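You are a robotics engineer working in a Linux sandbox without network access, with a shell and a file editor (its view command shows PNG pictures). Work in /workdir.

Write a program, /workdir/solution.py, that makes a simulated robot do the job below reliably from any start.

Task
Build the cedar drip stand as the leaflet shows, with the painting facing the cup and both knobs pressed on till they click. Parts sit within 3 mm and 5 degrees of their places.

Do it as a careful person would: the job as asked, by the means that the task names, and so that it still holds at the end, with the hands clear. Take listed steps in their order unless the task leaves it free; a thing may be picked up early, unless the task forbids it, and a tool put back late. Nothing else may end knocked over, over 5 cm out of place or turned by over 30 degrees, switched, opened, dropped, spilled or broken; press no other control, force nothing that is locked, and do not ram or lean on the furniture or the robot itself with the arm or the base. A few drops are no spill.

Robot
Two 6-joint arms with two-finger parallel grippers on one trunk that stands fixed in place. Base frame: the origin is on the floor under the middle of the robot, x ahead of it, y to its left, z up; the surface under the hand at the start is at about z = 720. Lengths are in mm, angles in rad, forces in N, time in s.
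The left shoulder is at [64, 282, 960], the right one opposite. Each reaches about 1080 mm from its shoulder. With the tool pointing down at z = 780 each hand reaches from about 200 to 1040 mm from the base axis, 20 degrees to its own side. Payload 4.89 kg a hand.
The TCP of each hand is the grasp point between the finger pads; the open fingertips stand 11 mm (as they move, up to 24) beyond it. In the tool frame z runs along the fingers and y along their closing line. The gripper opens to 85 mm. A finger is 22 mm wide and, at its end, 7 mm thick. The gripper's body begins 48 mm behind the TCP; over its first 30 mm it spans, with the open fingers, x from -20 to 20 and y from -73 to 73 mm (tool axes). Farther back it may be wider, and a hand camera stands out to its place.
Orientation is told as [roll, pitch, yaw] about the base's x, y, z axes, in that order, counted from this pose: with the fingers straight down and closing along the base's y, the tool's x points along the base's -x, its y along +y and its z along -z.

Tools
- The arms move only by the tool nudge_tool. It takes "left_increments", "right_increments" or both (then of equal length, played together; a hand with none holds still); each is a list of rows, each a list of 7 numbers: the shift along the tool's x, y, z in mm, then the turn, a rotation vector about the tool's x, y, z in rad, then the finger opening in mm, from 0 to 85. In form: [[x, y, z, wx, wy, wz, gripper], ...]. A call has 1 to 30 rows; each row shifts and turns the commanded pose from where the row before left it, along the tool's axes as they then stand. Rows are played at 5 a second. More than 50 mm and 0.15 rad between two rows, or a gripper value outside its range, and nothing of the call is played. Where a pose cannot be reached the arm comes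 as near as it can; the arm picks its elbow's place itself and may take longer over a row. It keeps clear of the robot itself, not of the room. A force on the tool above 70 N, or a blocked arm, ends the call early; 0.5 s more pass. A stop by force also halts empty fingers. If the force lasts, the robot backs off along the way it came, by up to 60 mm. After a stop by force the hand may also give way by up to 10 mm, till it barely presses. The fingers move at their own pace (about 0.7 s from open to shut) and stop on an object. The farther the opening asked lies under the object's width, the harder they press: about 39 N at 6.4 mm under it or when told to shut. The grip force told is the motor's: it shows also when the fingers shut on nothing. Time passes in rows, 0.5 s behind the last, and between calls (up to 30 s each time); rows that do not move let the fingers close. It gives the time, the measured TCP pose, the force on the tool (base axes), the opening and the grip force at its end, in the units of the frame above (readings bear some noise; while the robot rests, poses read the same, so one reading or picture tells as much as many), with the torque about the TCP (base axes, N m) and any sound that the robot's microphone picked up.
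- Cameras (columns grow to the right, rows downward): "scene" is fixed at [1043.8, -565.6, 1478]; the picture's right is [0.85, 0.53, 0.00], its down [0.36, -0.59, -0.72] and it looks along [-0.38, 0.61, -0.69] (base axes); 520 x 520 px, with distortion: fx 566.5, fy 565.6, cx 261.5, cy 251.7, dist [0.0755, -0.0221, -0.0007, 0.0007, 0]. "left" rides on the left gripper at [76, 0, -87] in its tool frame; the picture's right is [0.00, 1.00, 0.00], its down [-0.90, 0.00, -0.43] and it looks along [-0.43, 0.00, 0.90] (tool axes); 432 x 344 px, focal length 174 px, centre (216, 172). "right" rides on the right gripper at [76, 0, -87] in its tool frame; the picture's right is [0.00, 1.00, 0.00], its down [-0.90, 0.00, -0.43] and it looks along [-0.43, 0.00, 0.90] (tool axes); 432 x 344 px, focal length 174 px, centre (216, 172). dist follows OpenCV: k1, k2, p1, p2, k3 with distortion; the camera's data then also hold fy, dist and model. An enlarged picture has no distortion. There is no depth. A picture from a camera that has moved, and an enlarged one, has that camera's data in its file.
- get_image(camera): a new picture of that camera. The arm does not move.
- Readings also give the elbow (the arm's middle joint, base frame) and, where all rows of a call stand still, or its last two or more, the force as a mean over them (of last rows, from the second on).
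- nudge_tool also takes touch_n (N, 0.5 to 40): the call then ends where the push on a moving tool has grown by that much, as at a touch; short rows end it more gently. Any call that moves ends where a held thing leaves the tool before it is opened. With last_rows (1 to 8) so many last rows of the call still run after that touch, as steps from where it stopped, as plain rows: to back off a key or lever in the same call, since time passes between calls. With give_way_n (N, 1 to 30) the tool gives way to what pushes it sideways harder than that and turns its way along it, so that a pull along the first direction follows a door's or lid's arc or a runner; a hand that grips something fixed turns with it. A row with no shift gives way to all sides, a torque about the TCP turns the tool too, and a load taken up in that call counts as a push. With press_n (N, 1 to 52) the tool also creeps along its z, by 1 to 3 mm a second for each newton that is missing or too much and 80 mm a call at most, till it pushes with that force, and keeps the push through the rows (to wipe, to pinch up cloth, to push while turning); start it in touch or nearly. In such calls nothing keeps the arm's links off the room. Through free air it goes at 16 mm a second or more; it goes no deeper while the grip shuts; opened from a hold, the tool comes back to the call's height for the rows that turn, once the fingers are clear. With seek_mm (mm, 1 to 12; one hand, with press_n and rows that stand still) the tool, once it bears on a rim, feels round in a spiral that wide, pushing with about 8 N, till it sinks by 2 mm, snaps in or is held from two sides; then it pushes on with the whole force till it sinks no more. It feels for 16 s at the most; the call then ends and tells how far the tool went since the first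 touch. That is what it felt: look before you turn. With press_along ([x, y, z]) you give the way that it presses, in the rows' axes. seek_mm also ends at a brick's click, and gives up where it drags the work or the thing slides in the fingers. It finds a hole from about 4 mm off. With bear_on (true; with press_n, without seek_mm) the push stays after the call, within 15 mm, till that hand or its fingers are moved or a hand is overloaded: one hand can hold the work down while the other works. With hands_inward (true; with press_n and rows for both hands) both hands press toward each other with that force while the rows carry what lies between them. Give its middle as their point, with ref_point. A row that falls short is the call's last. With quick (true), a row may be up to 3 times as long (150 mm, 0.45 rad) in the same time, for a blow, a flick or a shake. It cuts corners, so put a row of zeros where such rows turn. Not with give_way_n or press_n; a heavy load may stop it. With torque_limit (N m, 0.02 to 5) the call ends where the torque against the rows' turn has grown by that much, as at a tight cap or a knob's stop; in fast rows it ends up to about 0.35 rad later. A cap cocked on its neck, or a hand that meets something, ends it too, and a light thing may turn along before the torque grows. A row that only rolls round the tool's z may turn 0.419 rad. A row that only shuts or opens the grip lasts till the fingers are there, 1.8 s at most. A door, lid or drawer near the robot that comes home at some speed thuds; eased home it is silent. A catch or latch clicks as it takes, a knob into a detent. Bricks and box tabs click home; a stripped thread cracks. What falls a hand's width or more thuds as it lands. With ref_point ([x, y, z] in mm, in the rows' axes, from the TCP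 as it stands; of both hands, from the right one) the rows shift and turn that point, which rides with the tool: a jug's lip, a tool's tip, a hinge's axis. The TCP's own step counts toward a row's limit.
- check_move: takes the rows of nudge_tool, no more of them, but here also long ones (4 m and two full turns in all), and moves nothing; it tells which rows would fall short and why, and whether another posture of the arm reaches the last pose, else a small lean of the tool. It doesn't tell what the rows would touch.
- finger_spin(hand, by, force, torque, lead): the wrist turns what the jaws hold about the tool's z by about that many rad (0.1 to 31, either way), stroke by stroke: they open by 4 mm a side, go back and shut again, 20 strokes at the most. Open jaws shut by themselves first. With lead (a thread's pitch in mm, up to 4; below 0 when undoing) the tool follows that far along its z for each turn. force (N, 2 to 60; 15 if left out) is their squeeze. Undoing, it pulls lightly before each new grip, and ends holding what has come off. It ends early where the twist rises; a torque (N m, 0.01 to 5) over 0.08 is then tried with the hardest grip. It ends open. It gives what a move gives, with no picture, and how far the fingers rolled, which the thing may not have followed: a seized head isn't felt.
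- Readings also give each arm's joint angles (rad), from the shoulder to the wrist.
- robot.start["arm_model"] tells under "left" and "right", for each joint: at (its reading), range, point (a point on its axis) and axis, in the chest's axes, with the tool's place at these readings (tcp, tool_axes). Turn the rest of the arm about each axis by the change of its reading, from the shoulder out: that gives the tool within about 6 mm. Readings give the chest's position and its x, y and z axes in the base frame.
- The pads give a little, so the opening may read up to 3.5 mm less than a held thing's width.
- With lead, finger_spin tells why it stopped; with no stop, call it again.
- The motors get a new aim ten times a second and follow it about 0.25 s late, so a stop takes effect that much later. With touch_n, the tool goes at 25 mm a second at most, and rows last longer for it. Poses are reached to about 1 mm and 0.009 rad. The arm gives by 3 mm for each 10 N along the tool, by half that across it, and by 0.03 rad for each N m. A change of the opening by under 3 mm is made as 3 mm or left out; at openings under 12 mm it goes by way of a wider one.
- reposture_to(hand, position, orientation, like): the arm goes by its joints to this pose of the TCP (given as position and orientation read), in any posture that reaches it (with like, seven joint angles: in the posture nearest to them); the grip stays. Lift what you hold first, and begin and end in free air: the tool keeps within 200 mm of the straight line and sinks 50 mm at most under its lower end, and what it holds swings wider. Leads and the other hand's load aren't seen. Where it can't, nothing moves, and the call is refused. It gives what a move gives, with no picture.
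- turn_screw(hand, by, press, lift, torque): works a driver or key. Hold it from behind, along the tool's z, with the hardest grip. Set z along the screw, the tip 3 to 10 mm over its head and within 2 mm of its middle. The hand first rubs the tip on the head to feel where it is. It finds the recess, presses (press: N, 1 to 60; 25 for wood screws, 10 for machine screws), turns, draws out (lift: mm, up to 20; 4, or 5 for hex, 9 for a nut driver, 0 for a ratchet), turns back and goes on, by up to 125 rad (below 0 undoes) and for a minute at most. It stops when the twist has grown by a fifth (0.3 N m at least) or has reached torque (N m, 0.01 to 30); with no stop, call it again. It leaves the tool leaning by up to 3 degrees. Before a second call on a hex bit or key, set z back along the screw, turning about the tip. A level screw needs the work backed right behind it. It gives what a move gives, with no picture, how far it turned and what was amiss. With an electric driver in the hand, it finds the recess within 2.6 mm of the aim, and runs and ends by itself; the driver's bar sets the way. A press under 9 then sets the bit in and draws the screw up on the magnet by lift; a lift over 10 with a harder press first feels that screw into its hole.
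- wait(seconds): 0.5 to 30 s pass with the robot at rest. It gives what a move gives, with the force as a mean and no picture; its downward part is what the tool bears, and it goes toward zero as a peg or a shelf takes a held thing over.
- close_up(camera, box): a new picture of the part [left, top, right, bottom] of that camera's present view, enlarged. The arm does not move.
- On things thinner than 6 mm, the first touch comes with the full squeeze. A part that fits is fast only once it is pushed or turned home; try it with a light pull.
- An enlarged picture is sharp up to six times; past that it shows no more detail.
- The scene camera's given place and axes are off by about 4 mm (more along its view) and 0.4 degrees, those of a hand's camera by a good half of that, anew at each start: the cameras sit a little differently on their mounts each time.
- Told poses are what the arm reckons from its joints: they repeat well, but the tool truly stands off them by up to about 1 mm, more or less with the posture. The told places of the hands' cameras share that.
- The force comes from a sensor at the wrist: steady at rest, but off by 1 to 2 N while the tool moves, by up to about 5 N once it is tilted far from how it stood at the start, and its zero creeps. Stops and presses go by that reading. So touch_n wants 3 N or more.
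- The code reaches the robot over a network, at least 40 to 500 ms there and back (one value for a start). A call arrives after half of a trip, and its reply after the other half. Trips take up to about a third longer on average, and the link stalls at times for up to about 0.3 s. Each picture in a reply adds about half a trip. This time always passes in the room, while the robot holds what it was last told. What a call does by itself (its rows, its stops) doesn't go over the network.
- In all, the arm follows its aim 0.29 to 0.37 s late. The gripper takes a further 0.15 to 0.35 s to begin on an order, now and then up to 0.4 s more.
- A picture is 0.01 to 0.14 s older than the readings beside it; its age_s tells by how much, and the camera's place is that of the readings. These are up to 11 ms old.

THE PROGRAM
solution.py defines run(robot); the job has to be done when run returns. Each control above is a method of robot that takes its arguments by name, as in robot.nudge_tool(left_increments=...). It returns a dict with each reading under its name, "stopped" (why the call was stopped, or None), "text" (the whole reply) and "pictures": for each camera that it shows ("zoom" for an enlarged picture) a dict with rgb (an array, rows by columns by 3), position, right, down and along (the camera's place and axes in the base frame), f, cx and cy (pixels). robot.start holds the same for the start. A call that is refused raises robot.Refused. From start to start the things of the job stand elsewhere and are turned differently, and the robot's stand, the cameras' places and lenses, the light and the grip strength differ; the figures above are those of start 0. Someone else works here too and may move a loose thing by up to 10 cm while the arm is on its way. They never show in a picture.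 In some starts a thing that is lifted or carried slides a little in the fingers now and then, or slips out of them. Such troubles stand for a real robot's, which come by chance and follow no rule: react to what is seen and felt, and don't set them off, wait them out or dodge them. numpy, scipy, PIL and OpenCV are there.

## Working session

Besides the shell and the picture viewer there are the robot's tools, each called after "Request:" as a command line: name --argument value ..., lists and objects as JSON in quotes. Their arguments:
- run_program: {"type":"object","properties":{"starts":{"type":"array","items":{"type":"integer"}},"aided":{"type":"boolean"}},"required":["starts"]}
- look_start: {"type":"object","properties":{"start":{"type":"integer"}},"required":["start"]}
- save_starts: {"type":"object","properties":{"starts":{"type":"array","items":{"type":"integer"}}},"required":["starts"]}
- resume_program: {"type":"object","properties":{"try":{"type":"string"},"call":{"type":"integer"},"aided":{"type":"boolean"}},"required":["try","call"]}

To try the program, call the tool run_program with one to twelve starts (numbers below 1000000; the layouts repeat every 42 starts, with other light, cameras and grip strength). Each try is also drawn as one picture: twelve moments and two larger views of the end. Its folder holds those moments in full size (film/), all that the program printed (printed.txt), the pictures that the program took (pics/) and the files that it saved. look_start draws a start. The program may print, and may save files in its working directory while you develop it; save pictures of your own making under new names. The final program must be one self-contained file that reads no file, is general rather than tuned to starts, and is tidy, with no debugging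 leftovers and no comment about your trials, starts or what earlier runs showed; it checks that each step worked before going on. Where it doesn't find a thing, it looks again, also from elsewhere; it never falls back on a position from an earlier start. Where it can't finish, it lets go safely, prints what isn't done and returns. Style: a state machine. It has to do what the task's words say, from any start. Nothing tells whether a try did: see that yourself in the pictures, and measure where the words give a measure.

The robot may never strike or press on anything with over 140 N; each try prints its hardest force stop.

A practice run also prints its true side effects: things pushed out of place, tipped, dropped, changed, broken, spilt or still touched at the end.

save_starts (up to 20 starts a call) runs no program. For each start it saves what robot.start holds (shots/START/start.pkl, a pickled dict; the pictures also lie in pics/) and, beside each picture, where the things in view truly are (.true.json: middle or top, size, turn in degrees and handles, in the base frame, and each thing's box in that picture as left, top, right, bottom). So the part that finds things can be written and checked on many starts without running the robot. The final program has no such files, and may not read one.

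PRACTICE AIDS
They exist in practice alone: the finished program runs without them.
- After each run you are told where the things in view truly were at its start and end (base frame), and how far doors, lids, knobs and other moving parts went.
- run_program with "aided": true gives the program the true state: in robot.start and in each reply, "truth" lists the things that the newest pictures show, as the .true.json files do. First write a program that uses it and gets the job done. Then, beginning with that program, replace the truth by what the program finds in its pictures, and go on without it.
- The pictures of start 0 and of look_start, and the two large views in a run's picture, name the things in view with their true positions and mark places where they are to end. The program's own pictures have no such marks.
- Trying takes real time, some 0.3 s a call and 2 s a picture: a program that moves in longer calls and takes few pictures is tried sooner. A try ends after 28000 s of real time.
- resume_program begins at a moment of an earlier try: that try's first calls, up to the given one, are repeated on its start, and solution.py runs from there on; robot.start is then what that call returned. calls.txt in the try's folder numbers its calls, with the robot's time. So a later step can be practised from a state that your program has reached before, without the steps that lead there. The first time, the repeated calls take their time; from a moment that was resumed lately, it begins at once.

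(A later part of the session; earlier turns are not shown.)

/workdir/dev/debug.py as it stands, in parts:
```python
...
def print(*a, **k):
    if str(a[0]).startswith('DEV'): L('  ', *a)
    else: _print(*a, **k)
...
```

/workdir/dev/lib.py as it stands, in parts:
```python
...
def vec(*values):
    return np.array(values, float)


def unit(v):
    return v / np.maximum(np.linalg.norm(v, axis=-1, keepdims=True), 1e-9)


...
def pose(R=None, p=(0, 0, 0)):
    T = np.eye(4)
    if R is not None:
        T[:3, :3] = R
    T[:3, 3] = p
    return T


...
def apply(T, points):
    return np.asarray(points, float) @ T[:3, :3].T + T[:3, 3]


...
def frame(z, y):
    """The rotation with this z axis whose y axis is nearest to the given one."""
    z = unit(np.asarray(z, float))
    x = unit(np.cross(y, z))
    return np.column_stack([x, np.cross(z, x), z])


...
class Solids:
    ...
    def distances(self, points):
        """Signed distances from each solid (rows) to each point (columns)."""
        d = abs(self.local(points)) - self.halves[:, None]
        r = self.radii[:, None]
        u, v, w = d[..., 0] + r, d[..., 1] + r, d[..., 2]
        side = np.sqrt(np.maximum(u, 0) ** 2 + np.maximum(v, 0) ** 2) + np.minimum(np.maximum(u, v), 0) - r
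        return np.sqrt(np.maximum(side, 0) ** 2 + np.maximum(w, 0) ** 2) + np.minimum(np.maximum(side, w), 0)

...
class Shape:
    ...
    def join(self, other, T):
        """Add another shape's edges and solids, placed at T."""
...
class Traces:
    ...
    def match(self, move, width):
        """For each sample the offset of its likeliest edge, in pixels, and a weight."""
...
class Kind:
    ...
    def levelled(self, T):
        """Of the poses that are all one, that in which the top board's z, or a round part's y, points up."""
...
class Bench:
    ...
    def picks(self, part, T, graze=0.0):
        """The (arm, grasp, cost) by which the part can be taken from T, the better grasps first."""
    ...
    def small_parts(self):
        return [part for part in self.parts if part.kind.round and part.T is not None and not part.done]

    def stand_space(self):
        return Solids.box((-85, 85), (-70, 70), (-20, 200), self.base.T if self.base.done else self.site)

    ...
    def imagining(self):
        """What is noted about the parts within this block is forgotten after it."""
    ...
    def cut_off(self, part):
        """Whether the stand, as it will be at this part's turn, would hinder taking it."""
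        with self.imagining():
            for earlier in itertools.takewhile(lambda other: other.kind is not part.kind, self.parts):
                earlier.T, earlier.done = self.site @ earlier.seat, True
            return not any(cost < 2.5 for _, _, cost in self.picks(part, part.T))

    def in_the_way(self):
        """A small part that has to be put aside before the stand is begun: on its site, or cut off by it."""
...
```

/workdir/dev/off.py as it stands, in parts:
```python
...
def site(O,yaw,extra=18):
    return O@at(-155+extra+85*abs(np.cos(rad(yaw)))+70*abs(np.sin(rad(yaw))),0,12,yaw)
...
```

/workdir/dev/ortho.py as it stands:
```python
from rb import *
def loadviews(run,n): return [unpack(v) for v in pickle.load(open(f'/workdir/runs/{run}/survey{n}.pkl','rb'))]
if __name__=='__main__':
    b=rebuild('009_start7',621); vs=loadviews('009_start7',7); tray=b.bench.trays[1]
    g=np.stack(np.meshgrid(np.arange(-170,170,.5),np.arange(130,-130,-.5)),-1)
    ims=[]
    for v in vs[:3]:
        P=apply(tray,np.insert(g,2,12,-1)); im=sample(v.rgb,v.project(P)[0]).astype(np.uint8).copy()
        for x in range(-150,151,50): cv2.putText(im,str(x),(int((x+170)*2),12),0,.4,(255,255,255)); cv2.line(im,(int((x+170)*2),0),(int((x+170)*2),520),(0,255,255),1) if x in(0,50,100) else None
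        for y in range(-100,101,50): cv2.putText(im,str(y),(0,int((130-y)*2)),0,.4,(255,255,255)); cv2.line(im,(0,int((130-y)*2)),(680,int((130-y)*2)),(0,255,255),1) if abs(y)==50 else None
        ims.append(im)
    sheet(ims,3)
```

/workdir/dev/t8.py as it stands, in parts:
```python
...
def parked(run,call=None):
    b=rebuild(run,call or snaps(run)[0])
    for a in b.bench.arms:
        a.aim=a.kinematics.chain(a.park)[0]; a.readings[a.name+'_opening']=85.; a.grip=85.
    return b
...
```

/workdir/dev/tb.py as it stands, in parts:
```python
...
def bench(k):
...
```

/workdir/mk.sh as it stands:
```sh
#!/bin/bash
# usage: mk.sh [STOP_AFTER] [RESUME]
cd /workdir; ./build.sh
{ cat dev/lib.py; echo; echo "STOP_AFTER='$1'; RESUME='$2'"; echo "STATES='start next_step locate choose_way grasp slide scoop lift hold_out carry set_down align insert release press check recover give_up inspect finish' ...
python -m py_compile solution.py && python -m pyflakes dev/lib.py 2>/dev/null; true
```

```bash
cd /workdir && cat src/70_lookout.py; cat dev/debug.py; cat dev/t8.py
```

```text
# ---------------------------------------------------------------- looking

WAYS = np.array([about(EZ, azimuth) @ about(EY, -height) @ EX
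                 for azimuth in range(0, 360, 20) for height in (18, 32, 46, 60, 74)])
ROUND_AXES = [EZ, -EZ] + [about(EZ, yaw) @ about(EY, tilt) @ EZ
                          for tilt, step in ((86, 24), (45, 45), (130, 45)) for yaw in range(0, 360, step)]


class Sight:
    """A piece of the scene, given by points around it, and the subjects to be seen in it."""

    def __init__(self, points, border, subjects):
        self.points, self.border, self.subjects = points, border, subjects
        self.centre = (points.min(0) + points.max(0)) / 2
        self.radius = np.linalg.norm(points - self.centre, axis=1).max() + border
        self.distance = max(185.0, 2.2 * self.radius + 20)
        self.seen = [[s.visible(self.centre + self.distance * way, self.centre, self.radius) for s in subjects]
                     for way in WAYS]
        self.plenty = 0.75 * np.max([[len(points) for points in row] for row in self.seen], 0) + 1

    def worth(self, eye, counts, taken):
        """From 0 to 1, what a view from the eye adds to those already taken."""
        value = np.sqrt(np.minimum(np.array(counts) / self.plenty, 1).prod())
        for view in taken:
            value *= ramp(np.linalg.norm(np.cross(unit(eye - self.centre), unit(view.eye - self.centre))), 0.25, 0.85)
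        return value

    def worth_of(self, view, taken):
        counts = [view.shows(s.visible(view.eye, self.centre, self.radius)).sum() for s in self.subjects]
        return self.worth(view.eye, counts, taken)


class Lookout:
    """Takes the hands' cameras about, and finds and measures things with them."""

    def __init__(self, bench):
        self.bench, self.overview, self.table = bench, [], None
        self.fresh, self.shift, self.liking = False, np.zeros(3), np.ones(len(WAYS))

    def vary(self):
        """Look from other places than before."""
        self.shift, self.liking = RANDOM.uniform(-1, 1, 3) * (50, 60, 0), RANDOM.uniform(0.55, 1, len(WAYS))

    def picture(self, arm, sight=None):
        view = arm.picture(sight.points, sight.border) if sight else arm.picture()
        view.screens = view.screens + self.bench.other(arm).solids()
        return view

    def survey(self, arms):
        """Wide pictures of the whole table from above."""
        bench, self.overview, self.fresh = self.bench, [], True
        for arm in arms:
            bench.park(arm)
            arm.set_fingers(FULL_OPEN)
        for arm in arms:
            side, views = np.sign(arm.kinematics.foot[1]), []
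            for x, y, lean in ((570, 420, -6), (800, 330, -8), (740, 60, -5)):
                T = pose(about(EY, -lean) @ DOWN, vec(x, y * side, 1075) + self.shift)
                q = arm.kinematics.joints(T)
                if q is not None and arm.room(q, FULL_OPEN, bench.obstacles(arm)) > 10 and bench.travel(arm, [q]):
                    if not arm.calibrated:
                        arm.calibrate()
                    views.append(self.picture(arm))
            cast = colour_cast(views) if views else np.zeros(2)
            arm.tint = arm.tint + cast
            for view in views:
                view.balance(cast)
            self.overview += views
            bench.park(arm)

    def find_fixtures(self):
        """Find the trays and the collecting cup; tells whether that worked."""
        bench, views = self.bench, self.overview
        field = np.maximum(level_map(views, "grey", TABLE + TRAY_HEIGHT), level_map(views, "cedar", TABLE + 30))
        pair = TRAY.solids.placed(at(0, 245, 0)) + TRAY.solids.placed(at(0, -245, 0))
        best = None
        for _, T in footprints(field, pair, at(0, 0, TABLE + TRAY_HEIGHT), range(-15, 16, 3), True, 4):
            fits = [fit(TRAY, T @ at(0, y, 0), views, (14, 14, 1), (0.2, 0.2, 3)) for y in (-245, 245)]
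            if not best or sum(f.share for f in fits) > sum(f.share for f in best):
                best = fits
        if not best or not all(f.good for f in best):
            return False
        wood = level_map(views, "wood", TABLE)
        bench.furnish([at(*f.T[:2, 3], TABLE + TRAY_HEIGHT, yaw_of(f.T)) for f in best], wood)
        away = bench.fixtures.distances(np.insert(CELLS, 2, TABLE + 5, 1)).min(0).reshape(GRID.shape[:2])
        self.table = bench.table.distances(np.insert(CELLS, 2, TABLE - 20, 1)).reshape(GRID.shape[:2]) < -10
        bench.bare_wood = ndimage.uniform_filter(wood * self.table, 25)
        field = level_map(views, "grey", TABLE + 48) * (away > 20)
        for _, T in footprints(field, BOWL.solids, at(0, 0, TABLE), [0], self.table, 4):
            found = fit(BOWL, T, views, (16, 16, 2), 0.5)
            if found.good:
                bench.fixtures += BOWL.solids.placed(found.T).grown(4)
        return True

    def spots_of(self, kind, others):
        """(Score, pose) for the places where the wide pictures show a round part's colour and size."""
        found, radius = [], kind.corners[:, 0].max()
        decks = [part for part in self.bench.parts if part.done and part.kind.deck is not None]
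        for floor, weight in [(TABLE + 2, 1.0)] + [(part.T[2, 3] + part.kind.deck, 0.6) for part in decks]:
            field = level_map(self.overview, kind.colour, floor + radius, others.grown(-2))
            region = self.table
            if weight < 1:
                region = self.bench.stand_space().distances(np.insert(CELLS, 2, floor, 1)).reshape(field.shape) < 0
            found += [(weight * score, pose(p=vec(*place, floor + radius) - kind.middle))
                      for score, place in blobs(field, radius, 4 * round(0.36 * radius + 1), region, 12)]
        return found

    def level_traces(self, kind, others, material="sought"):
        """(Score, pose) for the places where the wide pictures show the outline of a part that lies level."""
        found = []
        for rest, height in itertools.product(kind.rests, (4, 18)):
            T = kind.grounded(rest[:3, :3], TABLE + height)
            heights = apply(T, kind.corners)[:, 2]
            level = heights.max() - 4 if np.ptp(heights) < 45 else heights.mean()
            field = level_map(self.overview, material, level, others.grown(-2)) * self.table
            traces = footprints(field, kind.shape.solids, T, range(0, 360, 8), self.table, 40)
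            found += [pair for pair in traces if others.room(moved_balls(pair[1], kind.balls[::3])) > -22][:14]
        return sorted(found, key=lambda pair: -pair[0])[:14]

    def leaning_traces(self, kind):
        """(Score, pose) for the ways in which a part could fill the space where something like it is seen."""
        hull = Hull(self.overview)
        found = [pair for middle in hull.lumps(3) for pair in hull.lodge(kind, middle)]
        return sorted(found, key=lambda pair: -pair[0])[:20]

    def find_stand(self):
        """Find the stand anew in the wide pictures, whole or by its base alone."""
        bench, stand = self.bench, self.bench.stand()
        found = bench.subject(bench.base).fit(self.overview, (4, 4, 1), (0.3, 0.3, 2), np.zeros(3))
        if found.share < 0.5:
            loose = bench.things([part for part in bench.parts if part.done])
            traces = self.level_traces(bench.base.kind, loose, "cedar")
            starts = [at(*T[:2, 3], stand.T[2, 3], yaw_of(T) + flip) for _, T in traces for flip in (0, 180)]
            found = max((Subject(shape, stand.T, loose).fit(self.overview, (10, 10, 1), (0.3, 0.3, 5), np.zeros(3),
                                                            [stand.T] + starts)
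                         for shape in (stand.shape, BASE)), key=Fit.worth)
        if not found.good:
            raise Setback("the stand is not found")
        if max(gap(found.T, stand.T)) > 4:
            bench.move_stand(at(*found.T[:2, 3], stand.T[2, 3], yaw_of(found.T)))

    def strike_off(self, views, shift):
        """Count as not built in, and return, the parts that these views ought to show and do not."""
        parts = [part for part in self.bench.parts[1:] if part.done and part.kind.colour == "cedar"]
        fits = [self.bench.subject(part).fit(views, shift, 0.5, part.kind.middle) for part in parts]
        gone = [part for part, found in zip(parts, fits) if found.count > 50 and found.share < 0.27]
        for part in gone:
            part.done = False
        return gone

    def place_parts(self, parts):
        """Note where the wide pictures suggest that these parts lie."""
        known = [(part.kind, part.T) for part in parts if part.kind.round and part.T is not None]
        for part in parts:
            part.T = None if part.kind.round else part.T
        for part in sorted(parts, key=lambda p: p.kind.round):
            part.T = next(iter(self.guesses(part)), None)
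            for kind, T in known if part.T is not None else []:
                if kind is part.kind and np.hypot(*(apply(T, kind.middle) - apply(part.T, kind.middle))[:2]) < 10:
                    part.T = T

    def guesses(self, part, thorough=False):
        """Poses in which the part may lie, by the wide pictures, the likeliest first."""
        bench, kind = self.bench, part.kind
        others = bench.things([part])
        taken = sum((p.solids() for p in bench.parts if p.T is not None and p is not part), bench.bounds)

        def rated(found):
            found = [pair for pair in found if taken.distances(apply(pair[1], kind.middle[None])).min() > -4]
            if kind.round:
                return found
            fits = [(score, fit(kind.shape, T, self.overview, 8.0, 7.0, others, kind.middle)) for score, T in found]
            return [(score / 4 + f.share * ramp(f.count, -400, 500), f.T)
                    for score, f in fits if f.share > 0.25 and bench.possible(part, f.T, 4.0)]

        found = [(0.8, bench.trays[tray] @ T) for tray, T in kind.stores]
        found += [] if part.T is None else [(1.0, part.T)]
        found = rated(found + ([(0.3, bench.seats(part)[0])] if part.grasped else []))
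        if kind.round:
            found += rated(self.spots_of(kind, others))
        elif thorough or all(score < 0.7 for score, _ in found):
            for view in self.overview:
                view.seek(kind.colour, others + bench.table)
            found += rated(self.level_traces(kind, others))
            if thorough or all(score < 0.7 for score, _ in found):
                found += rated(self.leaning_traces(kind))
        poses = []
        for _, T in sorted(found, key=lambda pair: -pair[0]):
            if all(np.linalg.norm(apply(T, kind.middle) - apply(P, kind.middle)) > 22 for P in poses):
                poses.append(T)
        return poses[:4]

    def viewpoints(self, arm, sight, taken, elevation, keep_off):
        """Joints from which the arm's camera adds to the views taken, the best first."""
        other, obstacles = self.bench.other(arm).solids(), self.bench.obstacles(arm) + keep_off
        liking = self.liking * np.exp(-((np.degrees(np.arcsin(WAYS[:, 2])) - elevation) / 55) ** 2)

        def worth(i, scale, seen):
            eye = sight.centre + scale * sight.distance * WAYS[i]
            seen = seen or [s.visible(eye, sight.centre, sight.radius) for s in sight.subjects]
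            return liking[i] * sight.worth(eye, [(~other.hide(eye, points)).sum() for points in seen], taken) + 1e-6

        costs = -np.log([worth(i, 1.0, seen) for i, seen in enumerate(sight.seen)])
        found = [(3.0, None)]
        for i, scale in itertools.product(np.argsort(costs), (1.0, 1.3, 1.7)):
            least, options = found[:3][-1][0] - 0.6 * np.log(scale) - costs[i], []
            for roll, above in itertools.product(range(0, 360, 30), (16, 28)) if least > 0 else ():
                R = frame(-WAYS[i], -EZ) @ about(EZ, roll) @ about(EX, -above)
                q = arm.kinematics.joints(pose(R, sight.centre + scale * sight.distance * WAYS[i]) @ inv(arm.mount), 12)
                if q is not None:
                    options.append((0.1 * abs(q - arm.joints).max() + above / 300, q))
            for cost, q in sorted(options, key=lambda option: option[0]):
                if cost < least and arm.room(q, arm.opening, obstacles) > 18:
                    found.append((cost + 0.6 * np.log(scale) - np.log(worth(i, scale, None)), q))
                    found.sort(key=lambda option: option[0])
                    break
        return [q for cost, q in found[:3] if cost < 3.0]

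    def two_views(self, sight, movers, elevation, keep_off=Solids(), anew=False):
        """Pictures of the sight from two sides, from where the cameras are if that will do."""
        views = []
        for arm in [] if anew else self.bench.arms:
            if np.linalg.norm(arm.T[:3, 3] - sight.centre) < 1.8 * sight.distance and arm.sees(sight.centre):
                view = self.picture(arm, sight)
                if sight.worth_of(view, views) > 0.45:
                    views.append(view)
        for arm in movers:
            while len(views) < 2:
                if not self.bench.travel(arm, self.viewpoints(arm, sight, views, elevation, keep_off), keep_off=keep_off):
                    break
                views.append(self.picture(arm, sight))
        if not views:
            raise Setback("no camera finds a place to look from")
        return views

    def examine(self, part, guess):
        """Look at a part closely from two sides; tells whether it is there, and notes its pose."""
        bench, kind = self.bench, part.kind
        part.T, middle = guess, apply(guess, kind.middle)
        arms = sorted(bench.arms, key=lambda arm: np.linalg.norm(middle - arm.kinematics.foot))
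        arms = [arm for arm in arms if arm is not bench.giver]
        for arm in arms[1:]:
            bench.park(arm)
        subject = bench.subject(part)
        views = self.two_views(Sight(apply(guess, kind.corners), 16.0, [subject]), arms, 52.0)
        if kind.round:
            turns = [guess[:3, :3]] + [frame(axis, vec(0.1, 0.2, 1)) for axis in ROUND_AXES]
            centres = middle, thickest(views, kind.colour, middle)
            starts = [pose(R, centre - R @ kind.middle) for R in turns for centre in centres]
            found = subject.fit(views, kind.middle[2] / 5 + 2, (14, 14, 0.1), kind.middle, starts)
        else:
            found = subject.fit(views, 9.0, 7.0, kind.middle, [guess, guess])
            if found.share < 0.72:
                starts = [found.T @ turned_about(corner, about(axis, angle)) for corner in kind.corners[[0, 3, 5, 6]]
                          for axis in (EX, EY, EZ) for angle in (-28, -14, 14, 28)]
                found = found.unless(subject.fit(views, 9.0, 7.0, kind.middle, starts))
            starts = [T @ twin for T in (found.T, guess) for twin in kind.twins]
            found = found.unless(subject.fit(views, 9.0, 7.0, kind.middle, starts))
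        part.T = kind.levelled(found.T) if found.good and bench.possible(part, found.T, 1.0) else None
        return part.T is not None

    def anchor(self, views, centre, shift, without=None):
        """Set each view right by the stand that it shows; returns those for which that worked."""
        bench, stand = self.bench, self.bench.stand(without)
        pivot = apply(inv(stand.T), centre)
        fits = [stand.fit([view], (shift, shift, 0.5), (0.25, 0.25, shift / 3), pivot) for view in views]
        kept = [(view, found) for view, found in zip(views, fits) if found.good]
        if kept:
            surest = max((found for _, found in kept), key=Fit.worth).T
            T = at(0, 0, stand.T[2, 3], yaw_of(surest))
            bench.move_stand(shifted(T, (apply(surest, pivot) - apply(T, pivot)) * (1, 1, 0)))
        for view, found in kept:
            view.T = bench.base.T @ inv(found.T) @ view.T
        return [view for view, _ in kept]


# ======================================================= development wrapper
import pickle, time, os, traceback, sys
np.set_printoptions(suppress=True, precision=2, linewidth=200)
DEV = dict(n=0, calls=0, log=open('log.txt', 'w'), fits=0)
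import builtins
def L(*a): builtins.print(*a, file=DEV['log'], flush=True)
_print = builtins.print
def print(*a, **k):
    if str(a[0]).startswith('DEV'): L('  ', *a)
    else: _print(*a, **k)
def _show(T): return 'None' if T is None else f'{T[:3,3].round(1)} yaw {yaw_of(T):.1f} z {T[:3,2].round(3)}'
def _pack(v): return dict(rgb=v.rgb.astype(np.uint8), T=v.T.copy(), f=v.f, centre=v.centre, screens=(v.screens.poses, v.screens.halves, v.screens.radii), tint=getattr(v, 'tint', (0, 0)))
_balance = View.balance
def balance(self, tint):
    self.tint = np.add(getattr(self, 'tint', (0, 0)), tint); _balance(self, tint)
View.balance = balance
_sfit = Subject.fit
def sfit(self, views, shift, angle, pivot, starts=None):
    t = time.process_time(); f = _sfit(self, views, shift, angle, pivot, starts); DEV['fits'] += 1
    name = next((k for k, v in KINDS.items() if v.shape is self.shape), 'stand')
    d = inv(self.T) @ f.T
    L(f'   fit#{DEV["fits"]} {name} views {len(views)} share {f.share:.2f} n {f.count} moved {apply(d, pivot) - pivot} {np.degrees(turn_of(d[:3,:3]))} {time.process_time()-t:.1f}s')
    sh = self.shape
    pickle.dump(dict(name=name, views=[_pack(v) for v in views], T=self.T, found=f.T, share=f.share, shift=shift, angle=angle, pivot=pivot, starts=starts,
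                     screens=(self.screens.poses, self.screens.halves, self.screens.radii),
                     shape=None if name != 'stand' else (sh.samples, sh.lathes, (sh.solids.poses, sh.solids.halves, sh.solids.radii), (sh.screens.poses, sh.screens.halves, sh.screens.radii))),
                open(f'fit{DEV["fits"]:03d}.pkl', 'wb'))
    return f
Subject.fit = sfit
_survey = Lookout.survey
def survey(self, *a, **k):
    _survey(self, *a, **k); DEV['n'] += 1
    pickle.dump([_pack(v) for v in self.overview], open(f'survey{DEV["n"]}.pkl', 'wb'))
Lookout.survey = survey
class Spy:
    def __init__(s, r): s.r = r; s.start = r.start; s.Refused = r.Refused
    def __getattr__(s, k):
        def call(**kw):
            DEV['calls'] += 1; out = getattr(s.r, k)(**kw)
            if k not in ('close_up', 'get_image'):
                h = 'left' if 'left_increments' in kw else 'right'; rows = kw.get(h + '_increments', [])
                opts = {a: b for a, b in kw.items() if 'incr' not in a and 'along' not in a}
                extra = {a: b for a, b in out.items() if 'sound' in a or 'hear' in a}
                L(f'  {DEV["calls"]} t={out.get("clock")} {k[:5]} {h[0]} n={len(rows)} {opts or ""} p={np.array(out[h+"_position"])} F={np.array(out[h+"_ft_force"])} o={out[h+"_opening"]} {(out["stopped"] or "")[:110]} {extra or ""}')
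                tail = [l for l in out['text'].split('\n') if 'short' in l or 'could not' in l]
                if tail: L('      TEXT', tail)
            return out
        return call
def _snapshot(b):
    be = b.bench; S = lambda s: (s.poses, s.halves, s.radii)
    return dict(parts=[(p.T, p.done, p.seat) for p in be.parts], names=[p.name for p in be.parts], fixtures=S(be.fixtures), bounds=S(be.bounds), middle=be.middle, top=S(be.table), trays=be.trays, bare=be.bare_wood, site=be.site,
                arms=[(a.mount, a.tint, a.aim, a.grip, a.calibrated) for a in be.arms], table=b.lookout.table, start={k: v for k, v in be.arms[0].robot.start.items() if k != 'truth'}, calls=DEV['calls'])
def _restore(b, s):
    be = b.bench
    be.parts[:] = [p for p in be.parts if p.name in s.get('names', [p.name])]
    for p, (T, done, seat) in zip(be.parts, s['parts']): p.T, p.done, p.seat = T, done, seat
    be.fixtures, be.bounds, be.middle, be.trays, be.bare_wood, be.site = Solids(*s['fixtures']), Solids(*s['bounds']), s['middle'], s['trays'], s['bare'], s['site']
    b.lookout.table = s['table']; be.table = Solids(*s['top']) if 'top' in s else Solids.box((-365, 415), (-540, 560), (-40, 0), be.middle); b.plan = Plan(be.arms[0], None, None, 0, False)
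    for a, v in zip(be.arms, s['arms']): a.mount, a.tint, a.aim, a.grip, a.calibrated = v
def _wrap(name):
    f = getattr(Builder, name)
    def g(self):
        L(f'== {name} [{self.part.name if self.part else ""}] call {DEV["calls"]} cpu {time.process_time():.0f}')
        if name == 'next_step':
            pickle.dump(_snapshot(self), open(f'snap{DEV["calls"]}.pkl', 'wb'))
            if STOP_AFTER and any(p.done and p.name == STOP_AFTER for p in self.bench.parts): return None
        try: out = f(self)
        except Setback as e: L('!! SETBACK', e); raise
        if name == 'start':
            for p in self.bench.parts: L('   ', p.name, _show(p.T))
            L('    site', _show(self.bench.site))
        if name == 'locate': L('    at', _show(self.part.T))
        if name == 'choose_way' and self.trick: L('    plan trick', self.trick[0].name, _show(self.trick[1].entry[1]) + f' opening {self.trick[1].opening:.1f} grasp {self.trick[1].grasp.T[:3,3].round()}' if len(self.trick) == 2 else _show(self.trick[2]))
        elif name in ('choose_way', 'hold_out', 'lift') and self.plan and self.plan.grasp and (name != 'lift' or self.trick):
            p = self.plan; L(f'    plan {p.arm.name} cost {p.cost:.2f} final {p.final} mating {p.mating} grasp {p.grasp.T[:3,3].round()} z {p.grasp.T[:3,2].round(2)} x {p.grasp.T[:3,0].round(2)} goal {_show(p.goal)}')
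        return out
    setattr(Builder, name, g)
for _n in STATES: 
    if hasattr(Builder, _n): _wrap(_n)
def run(robot):
    spy = Spy(robot)
    if RESUME:
        t = next((t['centre'] for t in robot.get_image(camera='scene').get('truth') or [] if t['name'] == 'cedar stand base'), [0, 0]); s = min((pickle.load(open(f, 'rb')) for f in RESUME.split()), key=lambda s: np.linalg.norm(s['parts'][0][0][:2, 3] - t[:2])); now = dict(robot.start); spy.start = s['start']; DEV['calls'] = s['calls']
        b = Builder(spy); b.bench.arms[0].note(robot.wait(seconds=0.5)); DEV['calls'] += 2; _restore(b, s); b.start, real = b.next_step, b.start
    else: b = Builder(spy)
    try: b.run()
    except Exception: L(traceback.format_exc()); print(traceback.format_exc()[-600:])
    L('END calls', DEV['calls'], 'cpu', time.process_time())
from ortho import *
import time,os,re
def snaps(run): return sorted(int(re.findall(r'\d+',f)[0]) for f in os.listdir(f'/workdir/runs/{run}') if f.startswith('snap'))
def parked(run,call=None):
    b=rebuild(run,call or snaps(run)[0])
    for a in b.bench.arms:
        a.aim=a.kinematics.chain(a.park)[0]; a.readings[a.name+'_opening']=85.; a.grip=85.
    return b
if __name__=='__main__':
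    b=parked('018_start7'); be=b.bench
    for p in be.parts: print(p.name,show(p.T))
    for site in be.sites():
        t=time.time(); print(show(site)[:40],round(be.rehearse(site,8),2),round(time.time()-t,1))
```

```bash
cd /workdir && ./mk.sh && ls runs | tr '\n' ' ' | tail -c 1500; cat dev/rb.py | head -40; cat dev/st.sh
```

```text
002_start1 003_start6 004_start0 005_start0 006_start0 006_start10 007_start1 007_start11 007_start13 007_start17 007_start19 007_start2 007_start3 007_start6 007_start7 007_start9 008_start1 009_start0 009_start13 009_start2 009_start3 009_start6 009_start7 010_start2 011_start2 012_start13 013_start13 014_start13 015_start13 016_start13 017_start13 018_start13 018_start2 018_start4 018_start5 018_start6 018_start7 019_start6 020_start1 020_start10 020_start11 020_start3 020_start7 020_start8 021_start1 021_start10 021_start11 021_start3 021_start7 021_start8 022_start6 023_start2 024_start4 025_start1 026_start4 027_start6 028_start6 029_start2 030_start1 031_start4 032_start44 032_start46 032_start50 032_start54 032_start58 032_start60 033_start0 034_start20 034_start21 034_start22 034_start23 034_start24 034_start25 """rebuild a Builder from a snapshot"""
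from vf import *
class Fake:
    Refused=RuntimeError
    def __init__(s,start): s.start=start
def rebuild(run,call):
    s=pickle.load(open(f'/workdir/runs/{run}/{call if isinstance(call,str) else "snap%d"%call}.pkl','rb'))
    b=Builder(Fake(s['start'])); be=b.bench
    be.parts[:]=[p for p in be.parts if p.name in s.get('names',[p.name])]
    for p,(T,done,seat) in zip(be.parts,s['parts']): p.T,p.done,p.seat=T,done,seat
    be.fixtures,be.bounds,be.middle,be.trays,be.bare_wood,be.site=Solids(*s['fixtures']),Solids(*s['bounds']),s['middle'],s['trays'],s['bare'],s['site']
    b.lookout.table=s['table']; be.table=Solids.box((-365,415),(-545,560),(-40,0),be.middle)
    for a,v in zip(be.arms,s['arms']): a.mount,a.tint,a.aim,a.grip,a.calibrated=v
    return b
#!/bin/bash
grep "^==\|SETBACK\|HARNESS\|TRUE painted\|    at\|plan\|ABAND" /workdir/runs/$1/log.txt | grep -v "^== next_step\|^== locate\|^== recover" | cut -c1-${2:-190}
```

```bash
cd /workdir/dev && cat > s10.py <<'EOF'
from t8 import *
import sys
for run in sys.argv[1:]:
    try: b=parked(run)
    except Exception as e: print(run,'ERR',e); continue
    be=b.bench; t=time.time()
    out=[]
    for p in be.small_parts():
        d=be.stand_space().distances(apply(p.T,p.kind.middle[None])).min()
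        c=be.cut_off(p)
        out.append(f'{p.name} {apply(p.T,p.kind.middle).round()[:2]} d={d:.0f} cut={c}')
    t1=time.time()-t
    w=be.in_the_way()
    print(run,'|'.join(out),'->',w and w.name,f'{t1:.0f}s {time.time()-t:.0f}s',flush=True)
EOF
python s10.py 034_start25 034_start20 034_start21 034_start22 034_start23 034_start24 032_start44 032_start46 032_start50 032_start54 032_start58 032_start60 033_start0 021_start1 021_start10 021_start11 021_start3 021_start7 021_start8
```

```text
034_start25 cup [604. 384.] d=261 cut=False|first knob [1000.   12.] d=115 cut=False|second knob [820. -56.] d=73 cut=True -> second knob 2s 5s
034_start20 cup [812. 356.] d=315 cut=False|first knob [ 824. -260.] d=114 cut=True|second knob [ 984. -300.] d=237 cut=False -> None 1s 4s
034_start21 cup [776. 300.] d=269 cut=False|first knob [ 724. -484.] d=300 cut=False|second knob [ 808. -252.] d=114 cut=True -> second knob 1s 4s
034_start22 cup [472. 144.] d=208 cut=True|first knob [ 592. -124.] d=0 cut=True|second knob [ 724. -212.] d=82 cut=True -> first knob 3s 5s
034_start23 cup [568.  56.] d=137 cut=True|first knob [ 840. -344.] d=141 cut=True|second knob [ 712. -264.] d=59 cut=True -> first knob 3s 6s
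034_start24 cup [704. 348.] d=271 cut=False|first knob [ 844. -216.] d=153 cut=True|second knob [924.   8.] d=75 cut=False -> first knob 1s 4s
032_start44 cup [708. 300.] d=342 cut=False|first knob [1008. -264.] d=195 cut=False|second knob [ 836. -296.] d=127 cut=True -> second knob 1s 4s
032_start46 cup [584. 388.] d=380 cut=False|first knob [928. -12.] d=114 cut=False|second knob [ 808. -244.] d=119 cut=True -> second knob 1s 4s
032_start50 cup [560. 332.] d=331 cut=False|first knob [948. -92.] d=87 cut=False|second knob [ 864. -188.] d=101 cut=True -> second knob 1s 4s
032_start54 cup [664. 268.] d=263 cut=False|first knob [ 800. -248.] d=106 cut=True|second knob [ 640. -216.] d=68 cut=True -> first knob 3s 6s
032_start58 cup [584. 132.] d=182 cut=True|first knob [ 704. -268.] d=102 cut=True|second knob [ 860. -272.] d=163 cut=True -> second knob 3s 8s
032_start60 cup [680. 372.] d=334 cut=False|first knob [ 716. -244.] d=116 cut=True|second knob [ 684. -500.] d=339 cut=False -> first knob 2s 5s
033_start0 ERR list index out of range
021_start1 cup [580. 460.] d=286 cut=False|first knob [852.  48.] d=87 cut=False|second knob [ 740. -108.] d=112 cut=True -> second knob 2s 6s
021_start10 cup [ 472. -224.] d=189 cut=True|first knob [ 764. -228.] d=162 cut=True|second knob [ 912. -180.] d=223 cut=False -> first knob 2s 5s
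021_start11 cup [544. 464.] d=385 cut=False|first knob [ 792. -168.] d=120 cut=True|second knob [840. -84.] d=88 cut=False -> None 2s 5s
021_start3 cup [552. 436.] d=377 cut=False|first knob [1020. -192.] d=266 cut=False|second knob [ 816. -136.] d=93 cut=True -> second knob 1s 4s
021_start7 cup [784. 312.] d=305 cut=False|first knob [1036. -276.] d=215 cut=False|second knob [ 896. -240.] d=118 cut=True -> None 1s 3s
021_start8 cup [556. 332.] d=355 cut=False|first knob [948. -92.] d=81 cut=False|second knob [ 860. -188.] d=105 cut=True -> second knob 1s 4s
```

```bash
cd /workdir && ls runs/034_start25 | grep -v "^fit" | tr '\n' ' '; echo; dev/st.sh 034_start25 170 | tail -32; cat src/50_parts.py
```

```text
calls.txt film film.png log.txt pics printed.txt snap118.pkl snap155.pkl snap202.pkl snap230.pkl snap24.pkl snap268.pkl snap289.pkl snap312.pkl snap335.pkl snap358.pkl snap379.pkl snap403.pkl snap425.pkl snap446.pkl snap45.pkl snap82.pkl solution.py survey1.pkl survey2.pkl survey3.pkl survey4.pkl survey5.pkl survey6.pkl survey7.pkl survey8.pkl survey9.pkl 
== align [top board] call 245 cpu 230
== insert [top board] call 257 cpu 241
== release [top board] call 264 cpu 241
== check [top board] call 266 cpu 241
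    at [997.4  -1.9 730.5] yaw 174.2 z [0.1  0.99 0.05]
== choose_way [first knob] call 273 cpu 249
!! SETBACK no grasp is found for it
    at [996.9  -1.5 731. ] yaw 173.8 z [0.11 0.99 0.06]
== choose_way [first knob] call 294 cpu 261
!! SETBACK no grasp is found for it
    at [998.3  -0.9 731.3] yaw 174.7 z [0.09 0.99 0.06]
== choose_way [first knob] call 317 cpu 274
!! SETBACK no grasp is found for it
    at [997.6  -2.3 730.4] yaw 174.3 z [0.1  0.99 0.06]
== choose_way [first knob] call 340 cpu 286
!! SETBACK no grasp is found for it
    at [998.8  -1.8 729.4] yaw 174.3 z [0.1  0.99 0.05]
== choose_way [first knob] call 364 cpu 298
!! SETBACK no grasp is found for it
    at [998.   -2.2 731.2] yaw 173.8 z [0.11 0.99 0.05]
== choose_way [first knob] call 385 cpu 308
!! SETBACK no grasp is found for it
    at [998.8  -0.2 730.8] yaw 174.7 z [0.09 0.99 0.06]
== choose_way [first knob] call 407 cpu 320
!! SETBACK no grasp is found for it
    at [998.4  -0.8 731.9] yaw 174.7 z [0.09 0.99 0.06]
== choose_way [first knob] call 430 cpu 332
!! SETBACK no grasp is found for it
    at [998.3  -1.  732.4] yaw 174.3 z [0.1  0.99 0.06]
== choose_way [first knob] call 450 cpu 344
!! SETBACK no grasp is found for it
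== give_up [first knob] call 450 cpu 346


# ---------------------------------------------------------------- the parts

class Grasp:
    """The tool's pose in a part's frame, with the width between the pads."""

    def __init__(self, T, width, cost, play):
        self.T, self.width, self.cost = T, width, cost
        self.opening = min(width + 2 * play, FULL_OPEN)


def grasps_at(point, toward, closing, width, depth, cost=0.0, play=8.0, low_camera=0.0):
    """A grasp, both ways round, whose pads meet the part at `point`, `depth` beyond the TCP."""
    axes = [frame(toward, side * closing) for side in (1, -1)]
    return [Grasp(pose(R, point - depth * R[:, 2]), width, cost + low_camera * R[2, 0], play) for R in axes]


def slanted(azimuth, tilt):
    """Approach and closing directions for a tool that leans from the part's z toward the azimuth."""
    R = about(EZ, azimuth)
    return R @ about(EY, tilt) @ -EZ, R @ EY


def base_grasps():
    """By the outside of the ring, with the weight hanging along the closing line."""
    return grasps_at(vec(0, CUP_Y, 1), -EZ, EY, 2 * RING_RADIUS, fingertip(2 * RING_RADIUS), play=5.0)


def post_grasps():
    """Across its body, at any face; failing that, by its pin."""
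    found = []
    for azimuth, tilt in itertools.product(range(15, 360, 30), (50, 75, 100)):
        found += grasps_at(vec(0, 0, POST_LENGTH + 19), *slanted(azimuth, tilt), 10.0, 16.0, 4.0, 5.0)
    for azimuth, tilt, height, out in itertools.product(
            (0, 90, 180, 270), (38, 46, 55, 70, 90, 110, 130), (135, 110, 70, 30), (4, 12)):
        cost = abs(tilt - 46) / 40 + out / 30 + abs(height - 110) / 100 + 2.0 * (height < 100)
        found += grasps_at(about(EZ, azimuth) @ vec(out, 0, height), *slanted(azimuth, tilt),
                           24.0 if azimuth % 180 else 40.0, 8.0, cost, 6.0, low_camera=0.2)
    return found


def edge_grasps(T, halves, width, cost):
    """By the faces of a board that lies in T's x-y plane, at any edge or corner."""
    found = []
    for x, y, azimuth in itertools.product((-0.85, -0.45, 0, 0.45, 0.85), (-0.85, -0.45, 0, 0.45, 0.85), range(0, 360, 30)):
        point, out = vec(x, y, 0) * halves, about(EZ, azimuth) @ EX
        if 0.85 in (abs(x), abs(y)) and unit(point) @ out > 0.7:
            found += grasps_at(apply(T, point), T[:3, :3] @ -out, T[:3, 2], width, 10.0, cost + abs(x * y), 8.0)
    return found


def panel_grasps():
    found = edge_grasps(pose(about(EX, 90), (0, 0, PANEL_HEIGHT / 2)), vec(55, 60, 0), 6.0, 3.0)
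    for x, tilt in itertools.product((-16, 0, 16), (-30, -20, -10, 0, 10, 20, 30)):
        found += grasps_at(vec(x, 0, PANEL_HEIGHT), *slanted(0, tilt), 6.0, 0.0, abs(x) / 30 + abs(tilt) / 40)
    return found


def cup_grasps():
    """Across it near the rim or the foot; failing that, by its wall or end to end."""
    found = []
    for azimuth, tilt in itertools.product(range(0, 360, 15), (0, 15, 30, 50, 70, 90, 110, 130, 155, 180)):
        height, depth = (52, 6.0) if tilt < 45 else (44, 10.0) if tilt < 100 else (14, 10.0)
        found += grasps_at(vec(0, 0, height), *slanted(azimuth, tilt), 50 + height / 8, depth, abs(tilt - 15) / 50)
        if tilt < 45:
            found += grasps_at(about(EZ, azimuth) @ vec(0, 25.6, CUP_HEIGHT), *slanted(azimuth, tilt), 4.5, 6.0, 3.0, 6.0)
        elif tilt == 90:
            toward = slanted(azimuth, tilt)[0]
            found += grasps_at(vec(0, 0, CUP_HEIGHT / 2) - 14 * toward, toward, EZ, CUP_HEIGHT, 10.0, 3.5, 6.0)
    return found


def top_grasps():
    """One finger in the big hole and one on the edge, at the back, a side or the front; else by its faces."""
    found = edge_grasps(at(0, 0, TOP_THICKNESS / 2), vec(85, 70, 0), TOP_THICKNESS, 4.0)
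    for azimuth, edge, cost in ((90, 94.0, 0.0), (0, 85.0, 0.3), (180, 85.0, 0.3), (270, 46.0, 0.8)):
        out = about(EZ, azimuth) @ EX
        for tilt, tips in itertools.product((-24, -12, 0, 12, 24), (-2.0, 5.0)):
            inner = np.sqrt(SOCK_HOLE_RADIUS ** 2 - (11 + abs(tilt) / 8) ** 2)
            toward = about(out, tilt) @ -EZ
            point = vec(0, CUP_Y, 7) + out * (inner + edge) / 2
            depth = fingertip(edge - inner) + (tips - 7) / np.cos(rad(tilt))
            found += grasps_at(point, toward, out, edge - inner, depth, cost + abs(tilt) / 30 + (tips + 2) / 7, 6.0)
    return found


def knob_grasps():
    """Across it, deep or with the very fingertips; failing that, end to end or with the pads' sides."""
    found = []
    for azimuth, tilt in itertools.product(range(0, 360, 15), (0, 25, 50, 62, 75, 90, 110, 128, 155, 180)):
        slant, cost = slanted(azimuth, tilt), max(tilt - 65, 0) / 40
        if 45 < tilt < 135:
            found += grasps_at(vec(0, 0, 18), *slant, 24.0, 20.0 - 4.0 * np.sin(rad(tilt)) ** 4, cost, 6.5)
            found += grasps_at(vec(0, 0, 18), *slant, 24.0, 22.0, cost + 1.5, 4.0)
        else:
            found += grasps_at(vec(0, 0, 18), *slant, 24.0, 14.0, cost, 6.5)
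            found += grasps_at(vec(0, 0, 18), *slant, 24.0, 19.0, cost + 1.5, 4.0)
        if tilt == 90:
            found += grasps_at(vec(0, 0, 16), slant[0], EZ, KNOB_HEIGHT, 18.0, 3.5, 5.0)
    return found + [Grasp(grasp.T @ at(x, 0, 0), grasp.width, grasp.cost + 2.0, 4.0)
                    for grasp in found[::2] + found[1::2] if grasp.cost >= 1.5 for x in (-6, 6)]


def sock_grasps():
    """Across the handle, from any side; failing that, across the ring or by its wall."""
    found = []
    for azimuth, tilt in itertools.product(range(0, 360, 30), (30, 60, 90, 120, 150)):
        found += grasps_at(vec(0, 0, 3.3), *slanted(azimuth, tilt), 75.6, 4.0, 5.0, 4.7)
    for azimuth, tilt in itertools.product(range(0, 360, 30), (-35, 0, 35)):
        found += grasps_at(about(EZ, azimuth) @ vec(0, 33, 3.3), *slanted(azimuth, tilt), 9.0, 14.0, 6.0, 6.0)
    for tilt, roll, depth in itertools.product((-30, -15, 0, 20, 40, 60), range(-175, 180, 25), (14.0, 20.0)):
        toward, closing = (about(EY, roll) @ v for v in slanted(270, tilt))
        cost = abs(tilt - 10) / 60 + abs(roll) / 50 + (depth - 14) / 6
        found += grasps_at(vec(0, -70, 7), toward, closing, 14.0, depth, cost)
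    return found


def corners(x, y, z):
    return np.array(list(itertools.product(x, y, z)), float)


class Kind:
    """What is known about one sort of part.

    colour  the material by which it is sought
    rests   the poses in which it can lie on a level surface at z = 0
    twins   moves of the part in its own frame that a first look cannot tell apart
    joint   points around the piece of it that goes into the stand
    entry   how far above its seat it first meets the stand
    lift    how far it is lifted straight up from where it lies
    spins   the turns about its axis with which it fits its seat alike
    deck    the height of its top face, if a small part could come to lie on that
    twist   how freely it turns about its axis while it is held
    stores  the holders that the trays have for it, as (tray, pose on that tray)
    """

    def __init__(self, shape, colour, grasps, rests, twins, joint, entry, lift,
                 spins=(0,), stores=(), deck=None, twist=1.0):
        self.shape, self.colour, self.rests, self.twins = shape, colour, rests, twins
        self.joint, self.entry, self.lift, self.spins, self.stores = joint, entry, lift, spins, stores
        self.round, self.deck = len(spins) > 2, deck
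        self.freedom = vec(1, 1, 0.01 if self.round else twist)
        self.grasps = sorted(grasps, key=lambda grasp: grasp.cost)
        self.balls = balls(shape.solids, 8)
        low, high = (self.balls[:, :3] - self.balls[:, 3:]).min(0), (self.balls[:, :3] + self.balls[:, 3:]).max(0)
        self.corners, self.middle = corners(*zip(low, high)), (low + high) / 2

    def grounded(self, R, floor):
        """The pose with this turn in which it touches the floor, its middle over the origin."""
        lowest = ((self.balls[:, :3] @ R.T)[:, 2] - self.balls[:, 3]).min()
        return pose(R, vec(0, 0, floor - lowest) - R @ self.middle * (1, 1, 0))

    def levelled(self, T):
        """Of the poses that are all one, that in which the top board's z, or a round part's y, points up."""
        if self.shape is TOP and T[2, 2] < 0:
            return T @ turned_about(self.middle, about(EY, 180))
        if not self.round:
            return T
        return pose(frame(T[:3, 2], EZ if 25 < tilt_of(T) < 155 else EY), T[:3, 3])


def turned_about(point, R):
    return pose(R, point - R @ point)


def on_its_side(height, tilt=90.0, spin=0.0):
    return pose(about(EX, tilt) @ about(EZ, spin), (0, 0, height))


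def resting(up, height):
    """The pose in which this direction of a part points up."""
    return pose(frame(up, EY).T, (0, 0, height))


SAME, HALF_TURN, ALL_ROUND = np.eye(4), at(0, 0, 0, 180), range(0, 360, 15)
END_FOR_END = turned_about(vec(0, 0, POST_LENGTH / 2), about(EX, 180))
QUARTER_TURNS = [turned_about(vec(0, 0, PANEL_HEIGHT / 2), about(EY, angle)) for angle in range(0, 360, 90)]
KINDS = {
    "base": Kind(BASE, "cedar", base_grasps(), [at(0, 0, BASE_HEIGHT)], [SAME, HALF_TURN],
                 corners((-85, 85), (-70, 70), (0,)), 0.0, 6.0, deck=0.0),
    "post": Kind(POST, "cedar", post_grasps(), [on_its_side(20), on_its_side(12, spin=90)],
                 [SAME, HALF_TURN, END_FOR_END, END_FOR_END @ HALF_TURN],
                 corners((-12, 12), (-20, 20), (-TENON_LENGTH, 12)), TENON_LENGTH, 50.0,
                 stores=[(0, pose(frame(-EX, -EZ), (94, y, 28))) for y in (-19, -82)]),
    "panel": Kind(PANEL, "pale", panel_grasps(), [on_its_side(3)], QUARTER_TURNS + [T @ HALF_TURN for T in QUARTER_TURNS],
                  corners((-66, 66), (-12, 12), (0, 25)), POST_LENGTH, 35.0, stores=[(0, at(-60, 70, 0, 180))]),
    "cup": Kind(CUP, "enamel", cup_grasps(), [SAME, on_its_side(24.7, 86.5)], [SAME],
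                corners((-30, 30), (-30, 30), (0, 50)), RING_HEIGHT, 40.0, ALL_ROUND),
    "top": Kind(TOP, "cedar", top_grasps(), [SAME], [SAME],
                corners((-75, 75), (0, 40), (0, TOP_THICKNESS)), PIN_LENGTH, 35.0, stores=[(1, at(70, 0, 12, 90))],
                deck=TOP_THICKNESS),
    "knob": Kind(KNOB, "dark", knob_grasps(), [SAME, on_its_side(11.2, 86.0)], [SAME],
                 corners((-14, 14), (-14, 14), (0, KNOB_HEIGHT)), PIN_LENGTH - TOP_THICKNESS, 35.0, ALL_ROUND),
    "sock": Kind(SOCK, "pale", sock_grasps(),
                 [resting((side * 0.87, 0.36, 0.35), 35.4) for side in (1, -1)] + [resting((0, -0.06, -1), 8.3)],
                 [at(0, 0, 0, yaw) for yaw in range(0, 360, 20)],
                 corners((-38, 38), (-88, 38), (0, 10)), SOCK_DEPTH, SOCK_DEPTH + 22,
                 stores=[(1, at(-90, -65, HOLDER_HEIGHT, 180))], twist=0.15),
}


class Part:
    """One part: its seat in the base's frame, where it is, and whether it is built in."""

    def __init__(self, name, kind, seat):
        self.name, self.kind, self.seat = name, KINDS[kind], seat
        self.T, self.done, self.grasped, self.excused = None, False, 0, 0

    def solids(self):
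        return self.kind.shape.solids.placed(self.T)


def leaflet_steps():
    """The parts in the order in which the leaflet builds them in."""
    deck = POST_LENGTH + TOP_THICKNESS
    return [Part("base", "base", SAME),
            Part("first post", "post", at(-POST_X, POST_Y, 0)),
            Part("second post", "post", at(POST_X, POST_Y, 0, 180)),
            Part("panel", "panel", at(0, POST_Y, 0)),
            Part("cup", "cup", at(0, CUP_Y, 0)),
            Part("top board", "top", at(0, 0, POST_LENGTH)),
            Part("first knob", "knob", at(-POST_X, POST_Y, deck)),
            Part("second knob", "knob", at(POST_X, POST_Y, deck)),
            Part("sock", "sock", at(0, CUP_Y, deck))]
```

```bash
cd /workdir/dev && cat > s10.py <<'EOF'
from t8 import *
import sys
def located(run):
    out={}; name=None
    for l in open(f'/workdir/runs/{run}/log.txt'):
        m=re.match(r'== locate \[(.*?)\]',l)
        if m: name=m.group(1)
        if l.startswith('    at [') and name not in out:
            n=[float(x) for x in re.findall(r'-?\d+\.?\d*',l)]
            out[name]=(np.array(n[:3]),np.array(n[4:7]))
    return out
def load(run):
    b=parked(run); loc=located(run)
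    for p in b.bench.small_parts():
        if p.name in loc:
            pos,z=loc[p.name]; p.T=p.kind.levelled(pose(frame(unit(z),vec(.1,.2,1)),pos))
    return b
if __name__=='__main__':
  for run in sys.argv[1:]:
    try: b=load(run)
    except Exception as e: print(run,'ERR',e); continue
    be=b.bench; t=time.time()
    out=[]
    for p in be.small_parts():
        d=be.stand_space().distances(apply(p.T,p.kind.middle[None])).min()
        with be.imagining():
            for e in itertools.takewhile(lambda o:o.kind is not p.kind,be.parts): e.T,e.done=be.site@e.seat,True
            cs=[c for _,_,c in be.picks(p,p.T)]
        out.append(f'{p.name[:3]} {apply(p.T,p.kind.middle).round()[:2]} d={d:.0f} n={len(cs)} min={min(cs,default=99):.1f}')
    print(run,' | '.join(out),f'{time.time()-t:.0f}s',flush=True)
EOF
python s10.py 034_start25 034_start20 034_start21 034_start22 034_start23 034_start24 032_start44 032_start46 032_start50 032_start54 032_start58 032_start60 021_start1 021_start10 021_start11 021_start3 021_start7 021_start8
```

```text
034_start25 cup [602. 382.] d=260 n=201 min=0.0 | fir [999.  14.] d=114 n=0 min=99.0 | sec [820. -56.] d=73 n=15 min=4.2 3s
034_start20 cup [814. 358.] d=318 n=110 min=0.0 | fir [ 825. -261.] d=116 n=81 min=0.9 | sec [ 984. -301.] d=239 n=28 min=2.2 2s
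034_start21 cup [779. 314.] d=283 n=101 min=0.0 | fir [ 723. -483.] d=299 n=89 min=0.7 | sec [ 753. -227.] d=59 n=260 min=0.2 4s
034_start22 cup [603.  48.] d=47 n=31 min=0.5 | fir [ 594. -125.] d=-0 n=0 min=99.0 | sec [ 726. -207.] d=80 n=60 min=1.0 4s
034_start23 cup [720. 224.] d=289 n=289 min=0.0 | fir [ 834. -342.] d=137 n=85 min=0.8 | sec [ 710. -264.] d=59 n=35 min=1.0 3s
034_start24 cup [704. 350.] d=273 n=235 min=0.0 | fir [ 837. -217.] d=150 n=86 min=0.8 | sec [923.   7.] d=74 n=12 min=0.8 3s
032_start44 cup [706. 300.] d=343 n=217 min=0.0 | fir [ 873. -320.] d=160 n=71 min=0.9 | sec [560. 231.] d=313 n=73 min=0.9 3s
032_start46 cup [582. 391.] d=384 n=183 min=0.0 | fir [927. -14.] d=112 n=8 min=3.2 | sec [901. 142.] d=195 n=34 min=0.7 3s
032_start50 cup [557. 333.] d=333 n=270 min=0.0 | fir [945. -92.] d=84 n=7 min=2.3 | sec [ 862. -266.] d=177 n=58 min=0.7 3s
032_start54 cup [664. 268.] d=263 n=308 min=0.0 | fir [ 800. -248.] d=106 n=16 min=4.2 | sec [ 644. -219.] d=66 n=57 min=0.7 4s
032_start58 cup [584. 132.] d=182 n=0 min=99.0 | fir [ 704. -268.] d=102 n=13 min=4.2 | sec [ 860. -272.] d=163 n=16 min=4.2 3s
032_start60 cup [678. 372.] d=335 n=138 min=0.0 | fir [ 718. -247.] d=120 n=95 min=0.8 | sec [ 683. -499.] d=338 n=117 min=0.7 3s
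021_start1 cup [581. 464.] d=290 n=244 min=0.0 | fir [852.  51.] d=86 n=57 min=0.8 | sec [ 739. -112.] d=114 n=92 min=0.7 4s
021_start10 cup [ 471. -202.] d=176 n=0 min=99.0 | fir [ 912. -178.] d=222 n=68 min=0.6 | sec [ 890. -245.] d=258 n=88 min=0.9 2s
021_start11 cup [538. 468.] d=391 n=241 min=0.0 | fir [ 791. -169.] d=120 n=55 min=0.9 | sec [ 823. -142.] d=121 n=64 min=1.4 3s
021_start3 cup [552. 436.] d=377 n=270 min=0.0 | fir [1020. -192.] d=266 n=72 min=0.6 | sec [ 816. -136.] d=93 n=15 min=4.2 3s
021_start7 cup [783. 317.] d=310 n=181 min=0.0 | fir [ 891. -241.] d=118 n=0 min=99.0 | sec [ 890. -241.] d=118 n=0 min=99.0 4s
021_start8 cup [556. 332.] d=354 n=268 min=0.0 | fir [948. -92.] d=81 n=37 min=0.6 | sec [ 860. -188.] d=105 n=13 min=4.2 3s
```

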